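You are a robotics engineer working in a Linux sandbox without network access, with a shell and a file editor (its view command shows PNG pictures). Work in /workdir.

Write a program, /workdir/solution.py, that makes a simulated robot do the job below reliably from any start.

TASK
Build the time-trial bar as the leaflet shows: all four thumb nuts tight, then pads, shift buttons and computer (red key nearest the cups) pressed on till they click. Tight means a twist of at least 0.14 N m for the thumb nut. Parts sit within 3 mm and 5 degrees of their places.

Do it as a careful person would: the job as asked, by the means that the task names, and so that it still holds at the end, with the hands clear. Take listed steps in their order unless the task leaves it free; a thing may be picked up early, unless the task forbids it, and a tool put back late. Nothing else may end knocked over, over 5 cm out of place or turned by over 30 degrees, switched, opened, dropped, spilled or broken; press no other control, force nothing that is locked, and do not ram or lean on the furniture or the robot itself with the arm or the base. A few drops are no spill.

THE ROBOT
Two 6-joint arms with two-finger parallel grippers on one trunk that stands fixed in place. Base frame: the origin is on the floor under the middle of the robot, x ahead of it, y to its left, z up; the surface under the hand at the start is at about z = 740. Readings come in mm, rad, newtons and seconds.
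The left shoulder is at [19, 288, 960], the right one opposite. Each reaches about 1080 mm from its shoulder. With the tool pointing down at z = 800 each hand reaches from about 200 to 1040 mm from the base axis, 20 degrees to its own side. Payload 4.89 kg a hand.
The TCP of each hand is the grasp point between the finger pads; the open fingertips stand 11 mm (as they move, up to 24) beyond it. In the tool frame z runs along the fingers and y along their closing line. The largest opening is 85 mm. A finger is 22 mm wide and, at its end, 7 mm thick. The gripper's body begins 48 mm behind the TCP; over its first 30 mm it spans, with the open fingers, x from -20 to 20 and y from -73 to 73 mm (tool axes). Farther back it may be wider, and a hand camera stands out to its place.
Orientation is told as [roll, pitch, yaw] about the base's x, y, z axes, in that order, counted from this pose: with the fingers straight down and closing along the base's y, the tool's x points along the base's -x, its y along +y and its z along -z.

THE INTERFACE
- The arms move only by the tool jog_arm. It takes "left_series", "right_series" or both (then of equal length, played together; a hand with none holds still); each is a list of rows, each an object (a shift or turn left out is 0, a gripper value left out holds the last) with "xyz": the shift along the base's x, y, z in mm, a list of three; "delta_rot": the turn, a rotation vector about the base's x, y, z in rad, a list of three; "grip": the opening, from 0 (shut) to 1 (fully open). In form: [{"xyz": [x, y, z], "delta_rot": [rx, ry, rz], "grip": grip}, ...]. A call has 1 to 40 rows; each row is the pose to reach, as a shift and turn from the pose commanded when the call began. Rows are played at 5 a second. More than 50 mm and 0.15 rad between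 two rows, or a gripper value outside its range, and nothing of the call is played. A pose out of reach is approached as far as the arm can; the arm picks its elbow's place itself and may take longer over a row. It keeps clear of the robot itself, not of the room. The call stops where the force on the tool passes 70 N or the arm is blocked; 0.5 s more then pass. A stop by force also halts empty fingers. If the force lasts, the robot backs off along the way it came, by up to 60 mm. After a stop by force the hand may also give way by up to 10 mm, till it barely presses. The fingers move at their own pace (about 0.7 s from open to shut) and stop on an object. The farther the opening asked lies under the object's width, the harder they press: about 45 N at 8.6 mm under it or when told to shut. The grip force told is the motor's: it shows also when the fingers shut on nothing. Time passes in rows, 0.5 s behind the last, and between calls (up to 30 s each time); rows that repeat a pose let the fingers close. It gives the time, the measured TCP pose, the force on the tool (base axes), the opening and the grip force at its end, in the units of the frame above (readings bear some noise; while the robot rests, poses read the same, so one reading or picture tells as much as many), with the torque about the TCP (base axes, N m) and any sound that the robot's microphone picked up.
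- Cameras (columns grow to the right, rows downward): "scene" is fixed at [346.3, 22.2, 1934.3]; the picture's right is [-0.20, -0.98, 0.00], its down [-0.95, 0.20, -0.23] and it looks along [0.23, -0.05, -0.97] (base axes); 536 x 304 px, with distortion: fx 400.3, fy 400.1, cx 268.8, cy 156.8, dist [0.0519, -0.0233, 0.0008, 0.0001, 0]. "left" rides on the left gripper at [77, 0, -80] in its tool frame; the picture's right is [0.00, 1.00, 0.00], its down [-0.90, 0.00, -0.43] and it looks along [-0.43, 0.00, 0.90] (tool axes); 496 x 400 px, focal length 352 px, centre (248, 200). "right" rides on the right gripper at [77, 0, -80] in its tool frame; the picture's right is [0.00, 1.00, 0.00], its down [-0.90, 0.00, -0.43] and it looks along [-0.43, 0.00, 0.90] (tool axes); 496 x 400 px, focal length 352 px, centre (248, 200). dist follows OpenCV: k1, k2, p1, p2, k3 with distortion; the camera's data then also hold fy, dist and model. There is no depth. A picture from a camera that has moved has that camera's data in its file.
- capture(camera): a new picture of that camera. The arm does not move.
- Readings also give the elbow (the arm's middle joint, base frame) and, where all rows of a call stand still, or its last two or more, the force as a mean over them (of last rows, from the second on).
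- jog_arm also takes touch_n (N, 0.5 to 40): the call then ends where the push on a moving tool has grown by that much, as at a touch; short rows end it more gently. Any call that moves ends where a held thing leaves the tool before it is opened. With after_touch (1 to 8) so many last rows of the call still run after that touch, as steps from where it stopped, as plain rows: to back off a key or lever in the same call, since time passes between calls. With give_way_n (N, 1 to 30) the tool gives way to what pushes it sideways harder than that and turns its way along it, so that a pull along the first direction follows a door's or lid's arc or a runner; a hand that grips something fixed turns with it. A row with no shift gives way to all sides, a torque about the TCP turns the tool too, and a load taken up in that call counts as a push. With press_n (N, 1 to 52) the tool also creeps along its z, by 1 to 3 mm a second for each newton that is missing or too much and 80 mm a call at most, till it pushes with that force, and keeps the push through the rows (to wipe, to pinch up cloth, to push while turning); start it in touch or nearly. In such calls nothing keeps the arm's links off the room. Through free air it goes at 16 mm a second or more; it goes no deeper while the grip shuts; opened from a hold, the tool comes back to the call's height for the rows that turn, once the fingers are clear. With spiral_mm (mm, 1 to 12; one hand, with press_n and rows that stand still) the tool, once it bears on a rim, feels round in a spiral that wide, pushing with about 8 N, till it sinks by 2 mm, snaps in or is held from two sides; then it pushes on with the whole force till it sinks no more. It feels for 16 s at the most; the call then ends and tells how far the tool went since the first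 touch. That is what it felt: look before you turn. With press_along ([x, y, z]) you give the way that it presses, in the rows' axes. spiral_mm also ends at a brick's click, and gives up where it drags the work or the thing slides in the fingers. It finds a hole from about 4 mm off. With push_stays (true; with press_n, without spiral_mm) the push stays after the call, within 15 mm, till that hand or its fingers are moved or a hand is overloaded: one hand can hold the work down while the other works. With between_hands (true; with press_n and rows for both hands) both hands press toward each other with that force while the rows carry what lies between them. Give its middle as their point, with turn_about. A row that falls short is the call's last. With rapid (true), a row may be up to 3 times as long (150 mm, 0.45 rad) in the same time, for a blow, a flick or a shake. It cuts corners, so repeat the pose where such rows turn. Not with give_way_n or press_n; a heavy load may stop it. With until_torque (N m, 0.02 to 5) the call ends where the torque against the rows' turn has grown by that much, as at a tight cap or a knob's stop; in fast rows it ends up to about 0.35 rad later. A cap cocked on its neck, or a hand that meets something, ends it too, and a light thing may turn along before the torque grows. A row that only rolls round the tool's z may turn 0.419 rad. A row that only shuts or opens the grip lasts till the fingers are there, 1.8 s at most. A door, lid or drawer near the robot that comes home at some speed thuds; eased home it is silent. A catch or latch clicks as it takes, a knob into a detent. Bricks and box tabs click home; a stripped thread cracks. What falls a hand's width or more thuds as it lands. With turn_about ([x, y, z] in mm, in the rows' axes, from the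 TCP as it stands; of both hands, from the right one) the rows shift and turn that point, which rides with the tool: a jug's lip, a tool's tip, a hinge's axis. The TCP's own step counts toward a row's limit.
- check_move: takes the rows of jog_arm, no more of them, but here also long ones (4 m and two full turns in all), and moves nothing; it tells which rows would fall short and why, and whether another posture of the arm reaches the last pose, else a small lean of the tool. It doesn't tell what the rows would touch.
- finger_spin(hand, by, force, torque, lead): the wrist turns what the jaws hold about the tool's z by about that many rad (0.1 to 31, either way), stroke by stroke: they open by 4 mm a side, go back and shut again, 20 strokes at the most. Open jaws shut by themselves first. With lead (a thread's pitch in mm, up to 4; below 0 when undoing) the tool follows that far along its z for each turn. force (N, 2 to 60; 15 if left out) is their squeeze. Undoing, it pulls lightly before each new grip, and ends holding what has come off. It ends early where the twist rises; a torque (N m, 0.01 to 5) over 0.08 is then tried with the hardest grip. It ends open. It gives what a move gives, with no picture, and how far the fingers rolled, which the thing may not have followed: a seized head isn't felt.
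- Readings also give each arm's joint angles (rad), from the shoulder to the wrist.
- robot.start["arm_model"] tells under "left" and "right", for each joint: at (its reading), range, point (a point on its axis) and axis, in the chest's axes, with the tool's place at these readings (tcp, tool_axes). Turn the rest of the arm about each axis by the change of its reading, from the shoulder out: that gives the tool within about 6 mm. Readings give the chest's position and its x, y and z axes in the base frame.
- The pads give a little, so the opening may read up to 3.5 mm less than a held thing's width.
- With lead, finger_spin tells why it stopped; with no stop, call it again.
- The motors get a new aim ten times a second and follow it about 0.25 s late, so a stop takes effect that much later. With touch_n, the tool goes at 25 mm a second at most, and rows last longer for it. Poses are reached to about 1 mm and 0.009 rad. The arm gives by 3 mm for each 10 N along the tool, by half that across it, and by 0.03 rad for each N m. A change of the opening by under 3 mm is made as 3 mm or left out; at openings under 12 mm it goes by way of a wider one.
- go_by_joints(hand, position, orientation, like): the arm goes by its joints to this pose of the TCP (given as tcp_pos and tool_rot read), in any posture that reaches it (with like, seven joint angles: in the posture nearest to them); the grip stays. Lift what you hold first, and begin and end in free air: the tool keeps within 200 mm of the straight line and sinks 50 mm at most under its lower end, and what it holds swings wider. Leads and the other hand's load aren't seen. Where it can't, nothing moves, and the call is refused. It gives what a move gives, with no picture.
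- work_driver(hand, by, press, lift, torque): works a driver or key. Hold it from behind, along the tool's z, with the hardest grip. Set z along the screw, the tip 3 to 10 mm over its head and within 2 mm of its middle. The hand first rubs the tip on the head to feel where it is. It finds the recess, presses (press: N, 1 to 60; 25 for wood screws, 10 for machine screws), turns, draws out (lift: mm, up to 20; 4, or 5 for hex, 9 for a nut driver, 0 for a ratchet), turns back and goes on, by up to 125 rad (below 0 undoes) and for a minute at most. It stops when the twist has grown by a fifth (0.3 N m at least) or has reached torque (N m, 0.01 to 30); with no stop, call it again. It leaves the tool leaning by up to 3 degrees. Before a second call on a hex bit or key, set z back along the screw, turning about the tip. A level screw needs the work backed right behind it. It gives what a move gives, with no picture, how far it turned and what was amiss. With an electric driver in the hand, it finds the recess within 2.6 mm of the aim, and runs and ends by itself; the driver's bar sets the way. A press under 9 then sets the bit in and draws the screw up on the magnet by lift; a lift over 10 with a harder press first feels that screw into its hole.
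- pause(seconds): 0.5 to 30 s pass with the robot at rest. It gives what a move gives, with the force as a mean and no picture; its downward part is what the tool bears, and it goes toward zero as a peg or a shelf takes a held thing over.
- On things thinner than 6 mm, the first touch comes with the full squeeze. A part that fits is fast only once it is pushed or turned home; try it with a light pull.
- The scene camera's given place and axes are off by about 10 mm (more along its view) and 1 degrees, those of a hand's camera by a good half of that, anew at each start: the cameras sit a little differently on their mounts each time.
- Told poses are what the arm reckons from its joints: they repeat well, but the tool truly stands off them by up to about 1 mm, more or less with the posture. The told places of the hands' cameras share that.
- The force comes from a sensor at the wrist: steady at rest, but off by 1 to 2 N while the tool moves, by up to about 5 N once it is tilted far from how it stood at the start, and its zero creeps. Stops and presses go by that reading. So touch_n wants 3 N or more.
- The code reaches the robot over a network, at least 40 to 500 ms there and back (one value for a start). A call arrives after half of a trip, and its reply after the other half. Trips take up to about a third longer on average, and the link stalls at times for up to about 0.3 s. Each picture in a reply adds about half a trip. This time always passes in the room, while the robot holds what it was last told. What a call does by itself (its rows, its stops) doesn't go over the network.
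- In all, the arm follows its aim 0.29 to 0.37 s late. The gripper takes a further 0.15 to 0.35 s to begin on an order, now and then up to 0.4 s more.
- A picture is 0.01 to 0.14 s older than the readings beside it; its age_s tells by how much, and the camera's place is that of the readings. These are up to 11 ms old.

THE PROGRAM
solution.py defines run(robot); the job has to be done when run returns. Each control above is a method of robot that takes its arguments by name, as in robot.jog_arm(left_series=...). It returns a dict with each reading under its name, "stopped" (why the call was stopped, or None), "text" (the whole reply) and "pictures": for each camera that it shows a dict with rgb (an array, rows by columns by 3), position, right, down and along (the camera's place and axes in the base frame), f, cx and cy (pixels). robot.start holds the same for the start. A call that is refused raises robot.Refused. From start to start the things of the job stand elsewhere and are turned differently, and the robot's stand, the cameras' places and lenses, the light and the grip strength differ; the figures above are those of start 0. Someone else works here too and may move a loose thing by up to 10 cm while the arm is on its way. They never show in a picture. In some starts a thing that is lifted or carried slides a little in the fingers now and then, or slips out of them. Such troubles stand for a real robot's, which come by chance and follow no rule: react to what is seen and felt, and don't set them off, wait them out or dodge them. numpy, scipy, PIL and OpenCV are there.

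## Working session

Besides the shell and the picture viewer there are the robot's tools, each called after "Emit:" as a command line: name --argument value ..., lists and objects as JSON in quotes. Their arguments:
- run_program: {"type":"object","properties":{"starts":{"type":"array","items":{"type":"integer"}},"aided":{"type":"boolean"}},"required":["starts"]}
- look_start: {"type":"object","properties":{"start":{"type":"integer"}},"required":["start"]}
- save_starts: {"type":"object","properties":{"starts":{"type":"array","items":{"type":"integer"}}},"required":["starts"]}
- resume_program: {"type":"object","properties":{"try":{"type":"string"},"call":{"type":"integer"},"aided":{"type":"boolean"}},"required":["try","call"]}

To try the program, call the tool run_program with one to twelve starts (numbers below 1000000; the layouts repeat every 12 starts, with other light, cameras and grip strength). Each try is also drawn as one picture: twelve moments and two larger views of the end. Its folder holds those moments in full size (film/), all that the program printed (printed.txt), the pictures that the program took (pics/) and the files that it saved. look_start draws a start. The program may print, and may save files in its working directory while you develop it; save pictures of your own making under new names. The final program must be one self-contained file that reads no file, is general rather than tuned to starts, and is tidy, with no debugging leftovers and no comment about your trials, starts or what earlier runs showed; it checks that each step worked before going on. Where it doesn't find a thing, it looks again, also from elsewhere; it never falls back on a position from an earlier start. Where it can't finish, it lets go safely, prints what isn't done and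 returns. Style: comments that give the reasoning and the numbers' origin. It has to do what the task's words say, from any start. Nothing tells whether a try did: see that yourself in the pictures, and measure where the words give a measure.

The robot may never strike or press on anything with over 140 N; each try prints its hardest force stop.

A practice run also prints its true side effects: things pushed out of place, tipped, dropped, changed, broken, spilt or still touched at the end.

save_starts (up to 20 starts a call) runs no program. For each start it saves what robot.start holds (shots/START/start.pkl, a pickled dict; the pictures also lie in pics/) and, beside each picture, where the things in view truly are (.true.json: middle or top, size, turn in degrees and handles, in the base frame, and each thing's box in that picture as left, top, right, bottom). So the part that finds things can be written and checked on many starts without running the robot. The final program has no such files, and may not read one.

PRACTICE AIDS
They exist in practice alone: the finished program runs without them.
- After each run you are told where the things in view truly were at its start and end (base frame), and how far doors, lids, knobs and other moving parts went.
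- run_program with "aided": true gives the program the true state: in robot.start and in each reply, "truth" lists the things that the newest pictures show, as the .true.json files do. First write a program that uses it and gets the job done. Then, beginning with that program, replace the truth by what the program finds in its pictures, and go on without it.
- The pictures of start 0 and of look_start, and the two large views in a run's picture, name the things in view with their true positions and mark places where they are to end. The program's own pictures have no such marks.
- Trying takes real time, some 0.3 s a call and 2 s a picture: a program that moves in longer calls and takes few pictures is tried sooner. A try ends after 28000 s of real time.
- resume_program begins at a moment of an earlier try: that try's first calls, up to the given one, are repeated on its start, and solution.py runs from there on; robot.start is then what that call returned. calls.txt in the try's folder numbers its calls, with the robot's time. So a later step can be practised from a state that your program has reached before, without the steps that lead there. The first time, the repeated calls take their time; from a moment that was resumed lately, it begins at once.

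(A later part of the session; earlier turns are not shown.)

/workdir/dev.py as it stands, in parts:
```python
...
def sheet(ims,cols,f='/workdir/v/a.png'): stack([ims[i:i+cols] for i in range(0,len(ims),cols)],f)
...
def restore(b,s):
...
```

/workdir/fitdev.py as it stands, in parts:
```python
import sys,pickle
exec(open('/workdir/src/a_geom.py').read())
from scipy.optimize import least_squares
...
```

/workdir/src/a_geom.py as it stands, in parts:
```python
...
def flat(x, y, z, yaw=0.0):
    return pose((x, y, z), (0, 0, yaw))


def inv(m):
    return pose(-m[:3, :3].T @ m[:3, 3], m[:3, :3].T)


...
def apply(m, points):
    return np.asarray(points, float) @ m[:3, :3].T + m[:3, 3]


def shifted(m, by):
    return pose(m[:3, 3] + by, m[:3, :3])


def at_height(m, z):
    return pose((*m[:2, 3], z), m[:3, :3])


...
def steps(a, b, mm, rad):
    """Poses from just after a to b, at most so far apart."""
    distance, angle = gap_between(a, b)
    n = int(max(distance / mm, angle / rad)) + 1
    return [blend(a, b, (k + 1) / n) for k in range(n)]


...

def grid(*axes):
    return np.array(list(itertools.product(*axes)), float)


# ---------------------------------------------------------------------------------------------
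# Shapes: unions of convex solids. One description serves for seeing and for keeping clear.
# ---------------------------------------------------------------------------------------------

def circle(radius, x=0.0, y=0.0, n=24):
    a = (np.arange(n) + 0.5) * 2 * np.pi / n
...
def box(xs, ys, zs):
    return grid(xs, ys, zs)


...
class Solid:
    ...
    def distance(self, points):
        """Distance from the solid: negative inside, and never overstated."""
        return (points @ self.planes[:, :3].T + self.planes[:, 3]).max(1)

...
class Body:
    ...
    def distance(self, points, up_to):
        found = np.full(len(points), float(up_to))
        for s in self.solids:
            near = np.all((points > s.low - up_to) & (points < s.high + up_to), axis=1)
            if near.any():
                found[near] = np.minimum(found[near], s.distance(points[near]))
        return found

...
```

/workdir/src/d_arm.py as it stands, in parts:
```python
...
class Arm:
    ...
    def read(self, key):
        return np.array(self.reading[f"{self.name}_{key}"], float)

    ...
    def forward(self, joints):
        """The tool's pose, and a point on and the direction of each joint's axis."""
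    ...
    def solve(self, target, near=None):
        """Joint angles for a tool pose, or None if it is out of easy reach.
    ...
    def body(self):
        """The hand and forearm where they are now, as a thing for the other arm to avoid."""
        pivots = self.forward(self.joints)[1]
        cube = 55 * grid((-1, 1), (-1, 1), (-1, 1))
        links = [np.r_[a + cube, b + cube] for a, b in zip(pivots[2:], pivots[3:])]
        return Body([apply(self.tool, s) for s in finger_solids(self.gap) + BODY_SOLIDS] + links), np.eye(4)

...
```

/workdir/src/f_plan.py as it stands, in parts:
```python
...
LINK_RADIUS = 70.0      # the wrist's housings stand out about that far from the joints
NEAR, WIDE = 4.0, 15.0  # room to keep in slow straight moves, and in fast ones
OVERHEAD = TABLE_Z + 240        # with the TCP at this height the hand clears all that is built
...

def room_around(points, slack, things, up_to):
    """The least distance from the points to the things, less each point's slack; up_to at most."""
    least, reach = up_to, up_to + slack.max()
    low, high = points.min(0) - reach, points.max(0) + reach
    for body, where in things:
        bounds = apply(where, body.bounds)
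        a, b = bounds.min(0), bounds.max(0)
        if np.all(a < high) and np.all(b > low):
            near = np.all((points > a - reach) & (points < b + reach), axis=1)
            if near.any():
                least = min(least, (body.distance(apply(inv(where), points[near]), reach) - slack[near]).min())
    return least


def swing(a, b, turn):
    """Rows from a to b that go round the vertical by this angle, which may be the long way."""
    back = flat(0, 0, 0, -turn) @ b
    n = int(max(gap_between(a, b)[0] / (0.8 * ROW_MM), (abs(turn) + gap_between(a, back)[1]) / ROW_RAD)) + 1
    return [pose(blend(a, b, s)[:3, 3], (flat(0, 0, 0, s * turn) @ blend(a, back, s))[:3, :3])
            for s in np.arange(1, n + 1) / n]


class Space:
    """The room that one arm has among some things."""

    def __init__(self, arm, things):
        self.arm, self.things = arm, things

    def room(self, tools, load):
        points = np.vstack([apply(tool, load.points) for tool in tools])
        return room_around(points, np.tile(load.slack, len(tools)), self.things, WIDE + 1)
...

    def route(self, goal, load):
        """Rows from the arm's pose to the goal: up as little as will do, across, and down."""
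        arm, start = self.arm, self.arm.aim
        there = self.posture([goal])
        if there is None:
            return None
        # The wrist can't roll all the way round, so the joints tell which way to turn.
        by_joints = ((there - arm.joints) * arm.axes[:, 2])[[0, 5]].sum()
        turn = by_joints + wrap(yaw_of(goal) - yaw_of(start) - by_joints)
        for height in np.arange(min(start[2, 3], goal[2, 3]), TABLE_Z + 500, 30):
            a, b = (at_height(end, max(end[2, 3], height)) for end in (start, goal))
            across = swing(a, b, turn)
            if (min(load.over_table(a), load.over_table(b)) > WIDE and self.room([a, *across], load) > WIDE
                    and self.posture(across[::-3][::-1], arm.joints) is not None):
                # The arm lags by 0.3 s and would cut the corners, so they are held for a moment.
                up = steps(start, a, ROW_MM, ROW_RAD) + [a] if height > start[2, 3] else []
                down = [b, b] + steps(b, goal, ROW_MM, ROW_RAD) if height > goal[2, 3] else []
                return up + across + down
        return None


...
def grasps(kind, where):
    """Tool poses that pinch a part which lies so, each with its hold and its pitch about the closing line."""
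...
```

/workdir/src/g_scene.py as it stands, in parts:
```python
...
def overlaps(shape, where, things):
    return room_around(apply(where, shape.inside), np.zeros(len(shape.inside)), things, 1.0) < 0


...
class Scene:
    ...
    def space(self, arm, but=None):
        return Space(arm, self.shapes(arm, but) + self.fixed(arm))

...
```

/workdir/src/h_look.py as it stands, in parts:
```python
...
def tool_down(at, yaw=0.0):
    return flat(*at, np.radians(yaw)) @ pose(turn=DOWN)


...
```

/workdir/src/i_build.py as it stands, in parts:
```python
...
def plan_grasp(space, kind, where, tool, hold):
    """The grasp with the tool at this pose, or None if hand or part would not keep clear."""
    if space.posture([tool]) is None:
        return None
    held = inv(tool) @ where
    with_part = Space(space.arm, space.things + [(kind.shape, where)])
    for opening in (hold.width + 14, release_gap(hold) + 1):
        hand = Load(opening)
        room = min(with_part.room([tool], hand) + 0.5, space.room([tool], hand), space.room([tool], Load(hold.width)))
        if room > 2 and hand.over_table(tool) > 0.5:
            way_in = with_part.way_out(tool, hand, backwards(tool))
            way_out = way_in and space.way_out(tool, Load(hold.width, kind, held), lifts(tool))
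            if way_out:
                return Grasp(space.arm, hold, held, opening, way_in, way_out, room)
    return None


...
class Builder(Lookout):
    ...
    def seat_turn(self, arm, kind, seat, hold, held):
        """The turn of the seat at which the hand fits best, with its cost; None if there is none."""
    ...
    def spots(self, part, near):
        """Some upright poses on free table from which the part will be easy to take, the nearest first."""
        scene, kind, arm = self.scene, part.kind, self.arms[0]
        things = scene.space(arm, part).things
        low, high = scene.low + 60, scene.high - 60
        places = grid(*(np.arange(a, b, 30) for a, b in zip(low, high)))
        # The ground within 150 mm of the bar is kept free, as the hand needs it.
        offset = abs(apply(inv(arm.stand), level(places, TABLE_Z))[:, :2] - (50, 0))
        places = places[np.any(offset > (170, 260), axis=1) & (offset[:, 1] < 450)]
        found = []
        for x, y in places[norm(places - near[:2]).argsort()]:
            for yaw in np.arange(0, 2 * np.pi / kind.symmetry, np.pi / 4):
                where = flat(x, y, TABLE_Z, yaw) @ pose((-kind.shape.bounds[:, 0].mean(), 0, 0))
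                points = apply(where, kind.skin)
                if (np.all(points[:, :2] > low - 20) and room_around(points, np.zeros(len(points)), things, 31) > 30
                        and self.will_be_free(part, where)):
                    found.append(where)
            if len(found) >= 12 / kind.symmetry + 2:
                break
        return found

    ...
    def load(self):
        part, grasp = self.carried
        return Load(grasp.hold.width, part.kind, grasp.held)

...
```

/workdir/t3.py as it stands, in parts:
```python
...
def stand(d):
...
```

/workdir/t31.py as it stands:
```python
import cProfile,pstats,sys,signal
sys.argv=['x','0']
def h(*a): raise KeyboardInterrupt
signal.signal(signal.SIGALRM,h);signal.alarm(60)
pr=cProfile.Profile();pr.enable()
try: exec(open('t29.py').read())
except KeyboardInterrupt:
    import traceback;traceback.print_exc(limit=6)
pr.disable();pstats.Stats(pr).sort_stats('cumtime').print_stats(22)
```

```bash
cd /workdir/runs/018_start9; cat log.txt | cut -c1-200 | grep -v "held 0.[89]\|held 1"
```

```text
[249 0s] STEP cup [  0.  55. 130.]
[252 581s]   inspect cup 0.96 [-0.22 -0.47 -0.12] [ 0.05 -0.06  0.05]
[252 581s]   take cup left hold[0.0, 39.0, 15.0] tilt 14.47 room 6.22 1
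[255 589s]   gripped 2.80 53.2 [ 0.1  0.  -0.2] [-0.17  0.3   0.11] [ 0.03 -0.05  0.26]
[258 594s]   line up [-0.91  0.41 19.51] [0.19 0.11 0.14] stand [ 0.45 -0.31  0.15] [ 0.09  0.22 -0.05]
[260 595s]   line up [ 0.22  0.08 -0.05] [-0.06 -0.12  0.08] stand [ 0.52 -0.55  0.33] [ 0.12  0.21 -0.05]
[261 599s]   lowered -0.58 [0.8 0.6 0.6] stopped in row 13 (left hand): the force on the tool changed by as much as was asked; the commanded pose now l 
[262 601s]   let go [ 0.3  -0.03 -0.58] [-0.15 -0.22  0.02]
[264 602s]   seated 0.79 [ 0.43  0.04 -0.39] [-0.03 -0.18  0.08]
[264 602s] STEP cup [  0. -55. 130.]
[267 610s]   inspect cup 0.88 [-0.26  0.27 -0.29] [-0.05 -0.   -0.04]
[267 610s]   take cup right hold[0.0, 39.0, 15.0] tilt 14.41 room 6.23 1
[270 618s]   gripped 2.80 53.6 [-0.1  0.7  0. ] [-0.65  0.32  0.47] [ 0.03  0.13 -0.05]
[273 623s]   line up [ 0.72  0.14 18.36] [-0.28  0.13 -0.2 ] stand [-0.26 -0.21  0.14] [ 0.06 -0.1   0.06]
[276 625s]   line up [ 0.07 -0.24  0.11] [0.02 0.15 0.04] stand [-0.57 -0.27  0.22] [ 0.1  -0.14  0.01]
[277 629s]   lowered -0.55 [ 0.  -1.6  1.7] stopped in row 13 (right hand): the force on the tool changed by as much as was asked; the commanded pose now  
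[278 631s]   let go [-0.29 -0.16 -0.55] [-0.17  0.19  0.07]
[280 633s]   seated 0.98 [0.1  0.36 0.08] [ 0.08 -0.09  0.08]
[280 633s] STEP thumb nut [-22.  55. 134.]
[283 642s]   inspect thumb nut 0.91 [ 0.33 -0.67 -0.92] [ 0.01 -0.02 -6.84]
[283 642s]   take thumb nut left hold[0, 0, 7] tilt 0.02 room 7.20 1
[287 651s]   gripped 20.00 58.6 [-0.1  0.  -0.1] [-0.23 -0.19 -0.01] [ 0.01 -0.1  -0.  ]
[290 656s]   line up [ 1.45  0.1  16.87] [-0.08 -0.42 -0.06] stand [ 0.18 -0.15 -0.16] [ 0.02  0.04 -0.01]
[292 657s]   line up [ 0.51  0.22 -0.64] [-0.01 -0.05 -0.04] stand [ 0.32  0.06 -0.25] [0.05 0.1  0.02]
[296 661s]   line up [ 0.38 -0.32  0.11] [ 0.1  -0.04 -0.15] stand [ 0.33 -0.2   0.11] [0.06 0.1  0.01]
[300 665s]   line up [-0.25  0.26 -0.26] [-0.01 -0.1   0.21] stand [ 0.39 -0.02  0.13] [ 0.06  0.08 -0.01]
[303 670s]   lowered 7.54 [0.6 0.5 0.3] stopped in row 8 (left hand): the force on the tool changed by as much as was asked; the commanded pose now li 
[304 674s]   felt 2.35 [0.9 0.2 0.4] stopped in row 3 (left hand): it sank and bears again, or is held from two sides; the commanded pose is now th 
[305 741s]   spin 18.68 166.21 None 
[306 804s]   spin 15.71 165.71 None 
[307 830s]   spin 2.22 165.41 the twist at the wrist rose to the torque asked for 
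[309 831s]   seated 1.00 [-0.59 -0.87 -2.2 ] [ 0.84 -0.14 -0.09]
[309 831s] STEP thumb nut [-22. -55. 134.]
[312 840s]   inspect thumb nut 0.99 [ 0.36  0.03 -0.78] [ 0.01 -0.01  5.27]
[312 840s]   take thumb nut right hold[0, 0, 7] tilt 0.01 room 7.59 1
[315 847s]   gripped 19.60 58.8 [-0.3  0.2  0.5] [-0.01 -0.09  0.54] [-0.23  0.01  0.07]
[318 853s]   line up [ 1.35  0.99 16.52] [ 0.23 -0.36 -0.01] stand [ 0.05 -0.22 -0.49] [ 0.02 -0.02  0.01]
[324 859s]   line up [ 0.92  0.63 -1.37] [ 0.26 -0.3   0.17] stand [ 0.28  0.2  -0.18] [-0.04  0.01 -0.  ]
[326 861s]   line up [ 0.22  0.17 -0.54] [-0.02 -0.35  0.05] stand [ 0.32 -0.26 -0.31] [-0.03  0.01  0.  ]
[327 863s]   lowered 6.46 [-0.5 -0.5  1. ] stopped in row 8 (right hand): the force on the tool changed by as much as was asked; the commanded pose now l 
[328 884s]   spin 2.27 169.43 the grip shut on nothing 
[328 884s]   state [576.44 -40.72 909.43] [ 179.2   -0.4 -130.1] 0.00 [-0.5 -0.5 -0.5]
[331 889s]   inspect thumb nut 0.99 [ 0.67 -0.36 -0.77] [-0.   -0.02  1.3 ]
[331 889s]   take thumb nut right hold[0, 0, 7] tilt 0.02 room 7.59 1
[334 897s]   gripped 20.00 58.7 [-0.5  0.1  0.1] [-0.47  0.24  0.26] [0.23 0.02 0.32]
[337 903s]   line up [ 2.02  0.5  16.92] [ 0.5  -0.5   0.17] stand [ 0.42  0.03 -0.34] [-0.03  0.02  0.01]
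[339 904s]   line up [ 0.63 -0.09 -1.02] [ 0.31 -0.52 -0.12] stand [ 0.2  -0.04 -0.18] [-0.05  0.02  0.  ]
[341 906s]   line up [ 0.7   0.31 -1.09] [ 0.22 -0.11  0.11] stand [ 0.22 -0.16 -0.34] [-0.03  0.03 -0.01]
[343 908s]   line up [-0.26 -0.05  0.13] [ 0.25 -0.11  0.04] stand [ 0.12 -0.08 -0.21] [-0.02  0.03 -0.  ]
[344 910s]   lowered 7.03 [-0.1 -0.1  0.1] stopped in row 8 (right hand): the force on the tool changed by as much as was asked; the commanded pose now l 
[345 916s]   felt 1.94 [-0.6 -0.7  1.4] stopped in row 3 (right hand): it sank and bears again, or is held from two sides; the commanded pose is now t 
[346 982s]   spin 17.98 165.52 None 
[347 1046s]   spin 15.71 162.52 None 
[348 1080s]   spin 3.49 162.82 the twist at the wrist rose to the torque asked for 
[350 1082s]   seated 1.00 [ 0.28  0.12 -1.09] [-0.6   0.38 -0.09]
[350 1082s] STEP thumb nut [ 22.  55. 134.]
[352 1087s]   inspect thumb nut 0.88 [ 0.46  0.97 -0.35] [ 0.01  0.   -3.62]
[352 1087s]   take thumb nut right hold[0, 0, 7] tilt 0.01 room 7.59 1
[356 1097s]   gripped 19.60 59.3 [0.3 0.4 0.7] [-0.6  -0.17  0.16] [0.13 0.12 0.02]
[359 1104s]   line up [-0.02  2.42 17.93] [1.38 0.02 0.34] stand [ 0.11  0.32 -0.3 ] [-0.08  0.03 -0.09]
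[362 1107s]   line up [ 0.29  0.19 -0.1 ] [ 0.52  0.04 -0.04] stand [ 0.03  0.31 -0.11] [-0.11  0.02 -0.11]
[363 1109s]   lowered 5.60 [ 3.3 -0.6 -1.7] stopped in row 8 (right hand): the force on the tool changed by as much as was asked; the commanded pose now l 
[364 1130s]   spin 2.09 171.45 the grip shut on nothing 
[364 1130s]   state [617.44  74.39 911.45] [ 178.57   -0.69 -120.18] 12.40 [-1.2 -0.7 -0.1]
```

```bash
cd /workdir; ls runs/018_start9 runs/018_start9/film | tr '\n' ' '; python - <<'E'
from dev import *
d='runs/018_start9/'
ims=[cv2.imread(d+f)[60:460,170:600] for f in ['k0300_lineup.jpg','k0309_seated.jpg','k0326_lineup.jpg','k0343_lineup.jpg','k0350_seated.jpg','k0362_lineup.jpg']]
sheet(ims,3)
E
grep "held" runs/018_start9/log.txt | tail -16; grep -n "nut" -i exp.py | head -20
```

```text
runs/018_start9: calls.txt cp249.pkl cp264.pkl cp280.pkl cp309.pkl cp350.pkl film film.png k0252_inspect.jpg k0258_lineup.jpg k0260_lineup.jpg k0264_seated.jpg k0267_inspect.jpg k0273_lineup.jpg k0276_lineup.jpg k0280_seated.jpg k0283_inspect.jpg k0290_lineup.jpg k0292_lineup.jpg k0296_lineup.jpg k0300_lineup.jpg k0309_seated.jpg k0312_inspect.jpg k0318_lineup.jpg k0324_lineup.jpg k0326_lineup.jpg k0331_inspect.jpg k0337_lineup.jpg k0339_lineup.jpg k0341_lineup.jpg k0343_lineup.jpg k0350_seated.jpg k0352_inspect.jpg k0359_lineup.jpg k0362_lineup.jpg log.txt pics printed.txt solution.py  runs/018_start9/film: 00_0s.png 01_23s.png 02_62s.png 03_92s.png 04_157s.png 05_208s.png 06_308s.png 07_391s.png 08_546s.png 09_741s.png 10_1046s.png 11_1133s.png [276 625s]   held 0.99 1 [-0.01 -0.    0.01] [-0.05  0.03  0.01]
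[290 656s]   held 0.91 1 [-1.99  0.15  2.84] [ 0.02 -0.35 -0.  ]
[292 657s]   held 0.92 1 [-0.53  0.03  0.61] [ 0.03 -0.01  0.  ]
[296 661s]   held 0.88 1 [-0.14  0.    0.15] [ 0.01 -0.02  0.  ]
[300 665s]   held 0.91 1 [-0.03 -0.01  0.04] [ 0.01 -0.07  0.  ]
[304 674s]   felt 2.35 [0.9 0.2 0.4] stopped in row 3 (left hand): it sank and bears again, or is held from two sides; the commanded pose is now th 
[318 853s]   held 0.88 1 [-2.29 -0.12  2.91] [ 0.04 -0.54 -0.  ]
[324 859s]   held 0.87 1 [-1.08  0.04  1.31] [ 0.14 -0.24  0.  ]
[326 861s]   held 0.89 1 [-0.2  -0.    0.24] [ 0.12 -0.46  0.  ]
[337 903s]   held 0.92 1 [-1.93  0.01  2.63] [-0.05 -0.71  0.  ]
[339 904s]   held 0.89 1 [-0.87  0.01  1.09] [-0.19 -0.5  -0.  ]
[341 906s]   held 0.85 1 [-0.46 -0.02  0.54] [-0.18 -0.24 -0.01]
[343 908s]   held 0.89 1 [-0.11 -0.03  0.14] [-0.13 -0.09 -0.01]
[345 916s]   felt 1.94 [-0.6 -0.7  1.4] stopped in row 3 (right hand): it sank and bears again, or is held from two sides; the commanded pose is now t 
[359 1104s]   held 1.00 1 [-1.85 -0.03  1.2 ] [-0.05 -1.16  0.  ]
[362 1107s]   held 0.98 1 [-0.33 -0.06  0.44] [-0.01 -0.44 -0.  ]
```

View /workdir/v/a.png

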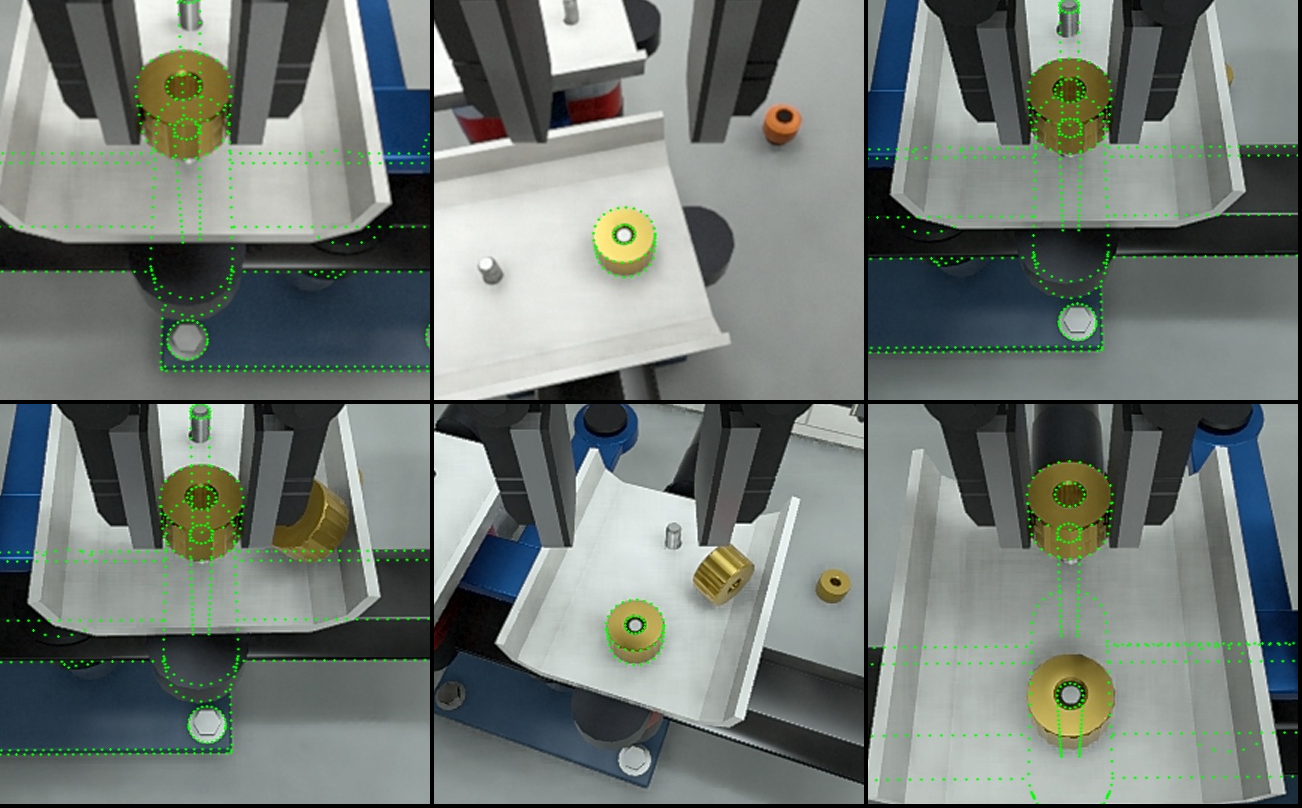

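```bash
cd /workdir; python - <<'E'
s=open('src/f_plan.py').read()
a=s.index('def room_around(');b=s.index('def swing(')
s=s[:a]+'''class Obstacles:
    """Bodies with their poses."""

    def __init__(self, things):
        self.things = things
        bounds = np.array([apply(where, body.bounds) for body, where in things]).reshape(-1, 8, 3)
        self.low, self.high = bounds.min(1), bounds.max(1)

    def distance(self, points, up_to, slack=0.0):
        """The least distance from the points to the things, less each point's slack; up_to at most."""
        slack = np.broadcast_to(slack, len(points))
        least, reach, columns = up_to, up_to + slack.max(), points.T.copy()
        close = np.all((self.low < columns.max(1) + reach) & (self.high > columns.min(1) - reach), axis=1)
        for k in np.flatnonzero(close):
            near, (body, where) = within(columns, self.low[k] - reach, self.high[k] + reach), self.things[k]
            if len(near):
                least = min(least, (body.distance(apply(inv(where), points[near]), reach) - slack[near]).min())
        return least


'''+s[b:]
a=s.index('class Space:');b=s.index('    def route(')
s=s[:a]+'''class Space(Obstacles):
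    """The room that one arm has among some things."""

    def __init__(self, arm, things):
        super().__init__(things)
        self.arm = arm

    def plus(self, shape, where):
        return Space(self.arm, self.things + [(shape, where)])

    def room(self, tools, load):
        points = np.vstack([apply(tool, load.points) for tool in tools])
        return self.distance(points, WIDE + 1, np.tile(load.slack, len(tools)))

    def posture(self, tools, near=None):
        """The joint angles at the last of these poses, or None if the arm can't pass through them all."""
        for tool in tools:
            near = self.arm.solve(tool, near)
            if near is None:
                return None
            elbow, wrist, knuckle = self.arm.forward(near)[1][2:5]
            links = np.r_[np.linspace(elbow, wrist, 7), [knuckle]]
            if links[:, 2].min() < TABLE_Z + LINK_RADIUS or self.distance(links, 1.0, LINK_RADIUS) < 0:
                return None
        return near

    def clear(self, start, end, load, need):
        """Whether the load keeps this much room on the straight way between two poses."""
        way = steps(start, end, 9, 0.05)
        return all(self.distance(apply(tool, load.points), need + 1, load.slack) >= need for tool in way)

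    def way_out(self, tool, load, moves):
        """The first of these moves (each a list of shifts) after which the hand can rise freely.

        Returns its waypoints, or None. Where the hand starts tight, it only must not get tighter.
        """
        need = min(NEAR, self.room([tool], load) - 0.5)
        for shifts in moves:
            path = [tool] + [shifted(tool, by) for by in np.cumsum(shifts, axis=0)]
            top = at_height(path[-1], max(OVERHEAD, path[-1][2, 3]))
            if (all(self.clear(a, b, load, need) for a, b in zip(path, path[1:])) and self.clear(path[-1], top, load, NEAR)
                    and self.posture([*path, top]) is not None):
                return path[1:]
        return None

'''+s[b:]
open('src/f_plan.py','w').write(s)

s=open('src/a_geom.py').read()
s=s.replace('''def grid(*axes):
    return np.array(list(itertools.product(*axes)), float)
''','''def grid(*axes):
    return np.array(list(itertools.product(*axes)), float)


def within(columns, low, high):
    """Indices of the points, given as rows of x, y and z, that lie in a box."""
    x, y, z = columns
    return np.flatnonzero((x > low[0]) & (x < high[0]) & (y > low[1]) & (y < high[1]) & (z > low[2]) & (z < high[2]))
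''')
s=s.replace('''        found = np.full(len(points), float(up_to))
        for s in self.solids:
            near = np.all((points > s.low - up_to) & (points < s.high + up_to), axis=1)
            if near.any():
''','''        found, columns = np.full(len(points), float(up_to)), points.T.copy()
        for s in self.solids:
            near = within(columns, s.low - up_to, s.high + up_to)
            if len(near):
''')
s=s.replace("return (points @ self.planes[:, :3].T + self.planes[:, 3]).max(1)","return (self.planes[:, :3] @ points.T + self.planes[:, 3:]).max(0)")
open('src/a_geom.py','w').write(s)

s=open('src/g_scene.py').read()
s=s.replace("return room_around(apply(where, shape.inside), np.zeros(len(shape.inside)), things, 1.0) < 0","return Obstacles(things).distance(apply(where, shape.inside), 1.0) < 0")
open('src/g_scene.py','w').write(s)
s=open('src/i_build.py').read()
s=s.replace("with_part = Space(space.arm, space.things + [(kind.shape, where)])","with_part = space.plus(kind.shape, where)")
s=s.replace("things = scene.space(arm, part).things","space = scene.space(arm, part)").replace("room_around(points, np.zeros(len(points)), things, 31) > 30","space.distance(points, 31) > 30")
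open('src/i_build.py','w').write(s)
E
grep -n room_around src/*.py; python -u t31.py 2>&1 | cut -c1-150 | head -48
```

```text
== 0
   aside silver riser [211. 434.] 8 ('left', [0.0, 0.0, 5.0], 12, 7.6, 1) 0.9
   aside extension [ -20. -198.] 14 ('right', [172.0, 0.0, 70.0], 0, 7.6, 3) 2.9
   aside extension [121. 160.] 14 ('left', [172.0, 0.0, 70.0], 0, 7.6, 3) 6.0
   aside cup [-55. 521.] 10 ('left', [0.0, 39.0, 15.0], 28, 5.3, 1) 1.1
   aside thumb nut [-68. -34.] 3 ('right', [0, 0, 7], 0, 5.5, 1) 0.4
Traceback (most recent call last):
  File "/workdir/t31.py", line 6, in <module>
    try: exec(open('t29.py').read())
         ~~~~^^^^^^^^^^^^^^^^^^^^^^^
  File "<string>", line 17, in <module>
  File "<string>", line 9, in aside
  File "/workdir/src/i_build.py", line 119, in spots
    and self.will_be_free(part, where)):
        ~~~~~~~~~~~~~~~~~^^^^^^^^^^^^^
  File "/workdir/src/i_build.py", line 102, in will_be_free
    return self.seating_grasp(part, part.kind.seats[0], spaces, where) is not None
           ~~~~~~~~~~~~~~~~~~^^^^^^^^^^^^^^^^^^^^^^^^^^^^^^^^^^^^^^^^^
  File "/workdir/src/i_build.py", line 94, in seating_grasp
    return best_grasp(spaces, part.kind, where, suits) if tilt_of(where) < 0.1 else None
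           ~~~~~~~~~~^^^^^^^^^^^^^^^^^^^^^^^^^^^^^^^^^
KeyboardInterrupt
         73511212 function calls (73483987 primitive calls) in 60.000 seconds

   Ordered by: cumulative time
   List reduced from 2425 to 22 due to restriction <22>

   ncalls  tottime  percall  cumtime  percall filename:lineno(function)
    410/1    0.005    0.000   60.000   60.000 {built-in method builtins.exec}
      120    0.034    0.000   58.384    0.487 /workdir/src/i_build.py:45(best_grasp)
      115    0.001    0.000   53.622    0.466 /workdir/src/i_build.py:99(will_be_free)
      115    0.002    0.000   53.571    0.466 /workdir/src/i_build.py:89(seating_grasp)
        6    0.001    0.000   42.615    7.103 <string>:8(aside)
        6    0.027    0.004   37.714    6.286 /workdir/src/i_build.py:104(spots)
     1647    0.031    0.000   35.842    0.022 /workdir/src/i_build.py:28(plan_grasp)
     1475    0.061    0.000   30.384    0.021 /workdir/src/f_plan.py:93(way_out)
     7441    0.062    0.000   28.520    0.004 /workdir/src/f_plan.py:76(posture)
    11441    2.631    0.000   27.536    0.002 /workdir/src/d_arm.py:65(solve)
    13819    0.025    0.000   22.496    0.002 /workdir/src/f_plan.py:88(clear)
27850/17074    0.033    0.000   19.300    0.001 {built-in method builtins.all}
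      507    0.007    0.000   18.604    0.037 /workdir/src/i_build.py:90(suits)
      406    0.051    0.000   18.596    0.046 /workdir/src/i_build.py:73(seat_turn)
    16183    0.018    0.000   16.764    0.001 /workdir/src/f_plan.py:102(<genexpr>)
    91009    1.565    0.000   16.197    0.000 /workdir/src/f_plan.py:42(distance)
    88406    0.089    0.000   14.731    0.000 /workdir/src/f_plan.py:91(<genexpr>)
    58856    1.448    0.000    9.708    0.000 /workdir/src/a_geom.py:192(distance)
   773135    6.475    0.000    9.230    0.000 /workdir/src/a_geom.py:96(within)
```

```bash
cd /workdir; cat > t32.py <<'E'
from t27 import *
class R: pass
def world(n):
    R.start=pickle.load(open(f'/workdir/shots/{n}/start.pkl','rb'));b=Builder(R);s=pickle.load(open(f'v/scene{n}.pkl','rb'))
    s['parts']=[(T,None,None) for T in s['poses']];restore(b,s);return b
if __name__=='__main__':
  for n in (0,1,2,4,7,8,9,10,11):
    b=world(n);print('==',n,fmt(b.arms[0].stand),[(T[:2,3]-b.arms[0].stand[:2,3]).round() for _,T in b.scene.leaflets],len(b.scene.clutter))
    for k in KINDS:
        for seat in k.seats:
            hold=k.holds[0];out=[]
            for arm in b.arms:
                r=[b.seat_turn(arm,k,seat,hold,inv(t)@flat(0,0,740)) for t,h,p in grasps(k,flat(0,0,740)) if h is hold and p==0]
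                out.append([None if x is None else round(deg(x[0])) for x in r])
            if any(min([999 if x is None else x for x in o])>1 for o in out): print('  ',k.name,seat[:3,3],out)
E
python t32.py
```

```text
== 0 [649.48 -35.09 740.04] [ 0.05 -0.03  0.04] [array([ 239., -678.]), array([243.,  41.])] 16
   shift button [172.  55. 197.] [[0, 0], [None, None]]
   shift button [172. -55. 197.] [[None, None], [0, 0]]
== 1 [650.24 -37.29 740.07] [-0.06 -0.05 -0.01] [array([ 239., -678.]), array([245., -45.])] 15
   shift button [172.  55. 197.] [[0, 0], [None, None]]
   shift button [172. -55. 197.] [[None, None], [0, 0]]
== 2 [550.35  65.28 740.04] [ 0.01  0.02 -0.03] [array([226.,  15.]), array([ 239., -682.])] 17
== 4 [699.29  13.89 740.06] [-0.07 -0.08 -0.03] [array([243.,   7.]), array([ 242., -681.])] 21
   shift button [172.  55. 197.] [[None, None], [None, None]]
   shift button [172. -55. 197.] [[None, None], [None, None]]
== 7 [649.99  65.86 740.01] [ 0.01 -0.11 -0.01] [array([239.,  -1.]), array([ 239., -683.])] 20
   shift button [172.  55. 197.] [[0, 0], [None, None]]
   shift button [172. -55. 197.] [[0, 0], [None, None]]
== 8 [599.98 -84.85 739.96] [ 0.11 -0.06  0.09] [array([ 237., -680.]), array([244., -12.])] 14
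   shift button [172. -55. 197.] [[None, None], [0, 0]]
== 9 [599.8   13.68 739.72] [0.04 0.02 0.  ] [array([240.,   5.]), array([ 240., -680.])] 15
== 10 [549.74 -86.61 740.05] [-0.04 -0.05  0.04] [array([239.,   1.]), array([ 239., -679.])] 16
== 11 [600.82 -35.31 739.98] [ 0.03 -0.    0.01] [array([ 237., -680.]), array([229.,  31.])] 14
   shift button [172. -55. 197.] [[None, None], [0, 0]]
```

```bash
cd /workdir; cat > t33.py <<'E'
from t32 import *
b=world(4)
a=b.arms[0];print(a.pivots,a.home[:3,3],a.limits)
for x in (700,780,820,850,872,890):
    for z in (900,980,1040):
        t=tool_down((x,69,z));j=a.solve(t);print(x,z,None if j is None else j.round(2),end=' | ')
    print()
E
python t33.py
```

```text
[[  60.17  419.98  960.  ]
 [  43.61  282.98  960.  ]
 [  48.37  414.38 1384.9 ]
 [ 427.15  368.53 1294.9 ]
 [ 411.9   242.44 1294.9 ]
 [ 511.19  230.4  1194.9 ]] [ 511.29  230.3  1052.9 ] [[-2.97  2.97]
 [-1.66  1.95]
 [ 0.03  2.86]
 [-1.15  4.76]
 [-2.97  2.97]
 [-3.05  3.05]]
700 900 [0.32 0.65 1.33 1.98 1.57 0.32] | 700 980 [0.32 0.59 1.22 1.81 1.57 0.32] | 700 1040 [0.32 0.56 1.1  1.67 1.57 0.32] | 
780 900 [0.29 0.83 1.02 1.85 1.57 0.29] | 780 980 [0.29 0.78 0.89 1.67 1.57 0.29] | 780 1040 [0.29 0.78 0.75 1.52 1.57 0.29] | 
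820 900 [0.27 0.93 0.83 1.76 1.57 0.27] | 820 980 [0.27 0.9  0.67 1.57 1.57 0.27] | 820 1040 [0.27 0.93 0.47 1.4  1.57 0.27] | 
850 900 [0.26 1.03 0.64 1.67 1.57 0.26] | 850 980 [0.26 1.03 0.43 1.46 1.57 0.26] | 850 1040 None | 
872 900 [0.26 1.12 0.46 1.58 1.57 0.26] | 872 980 None | 872 1040 None | 
890 900 None | 890 980 None | 890 1040 None | 
```

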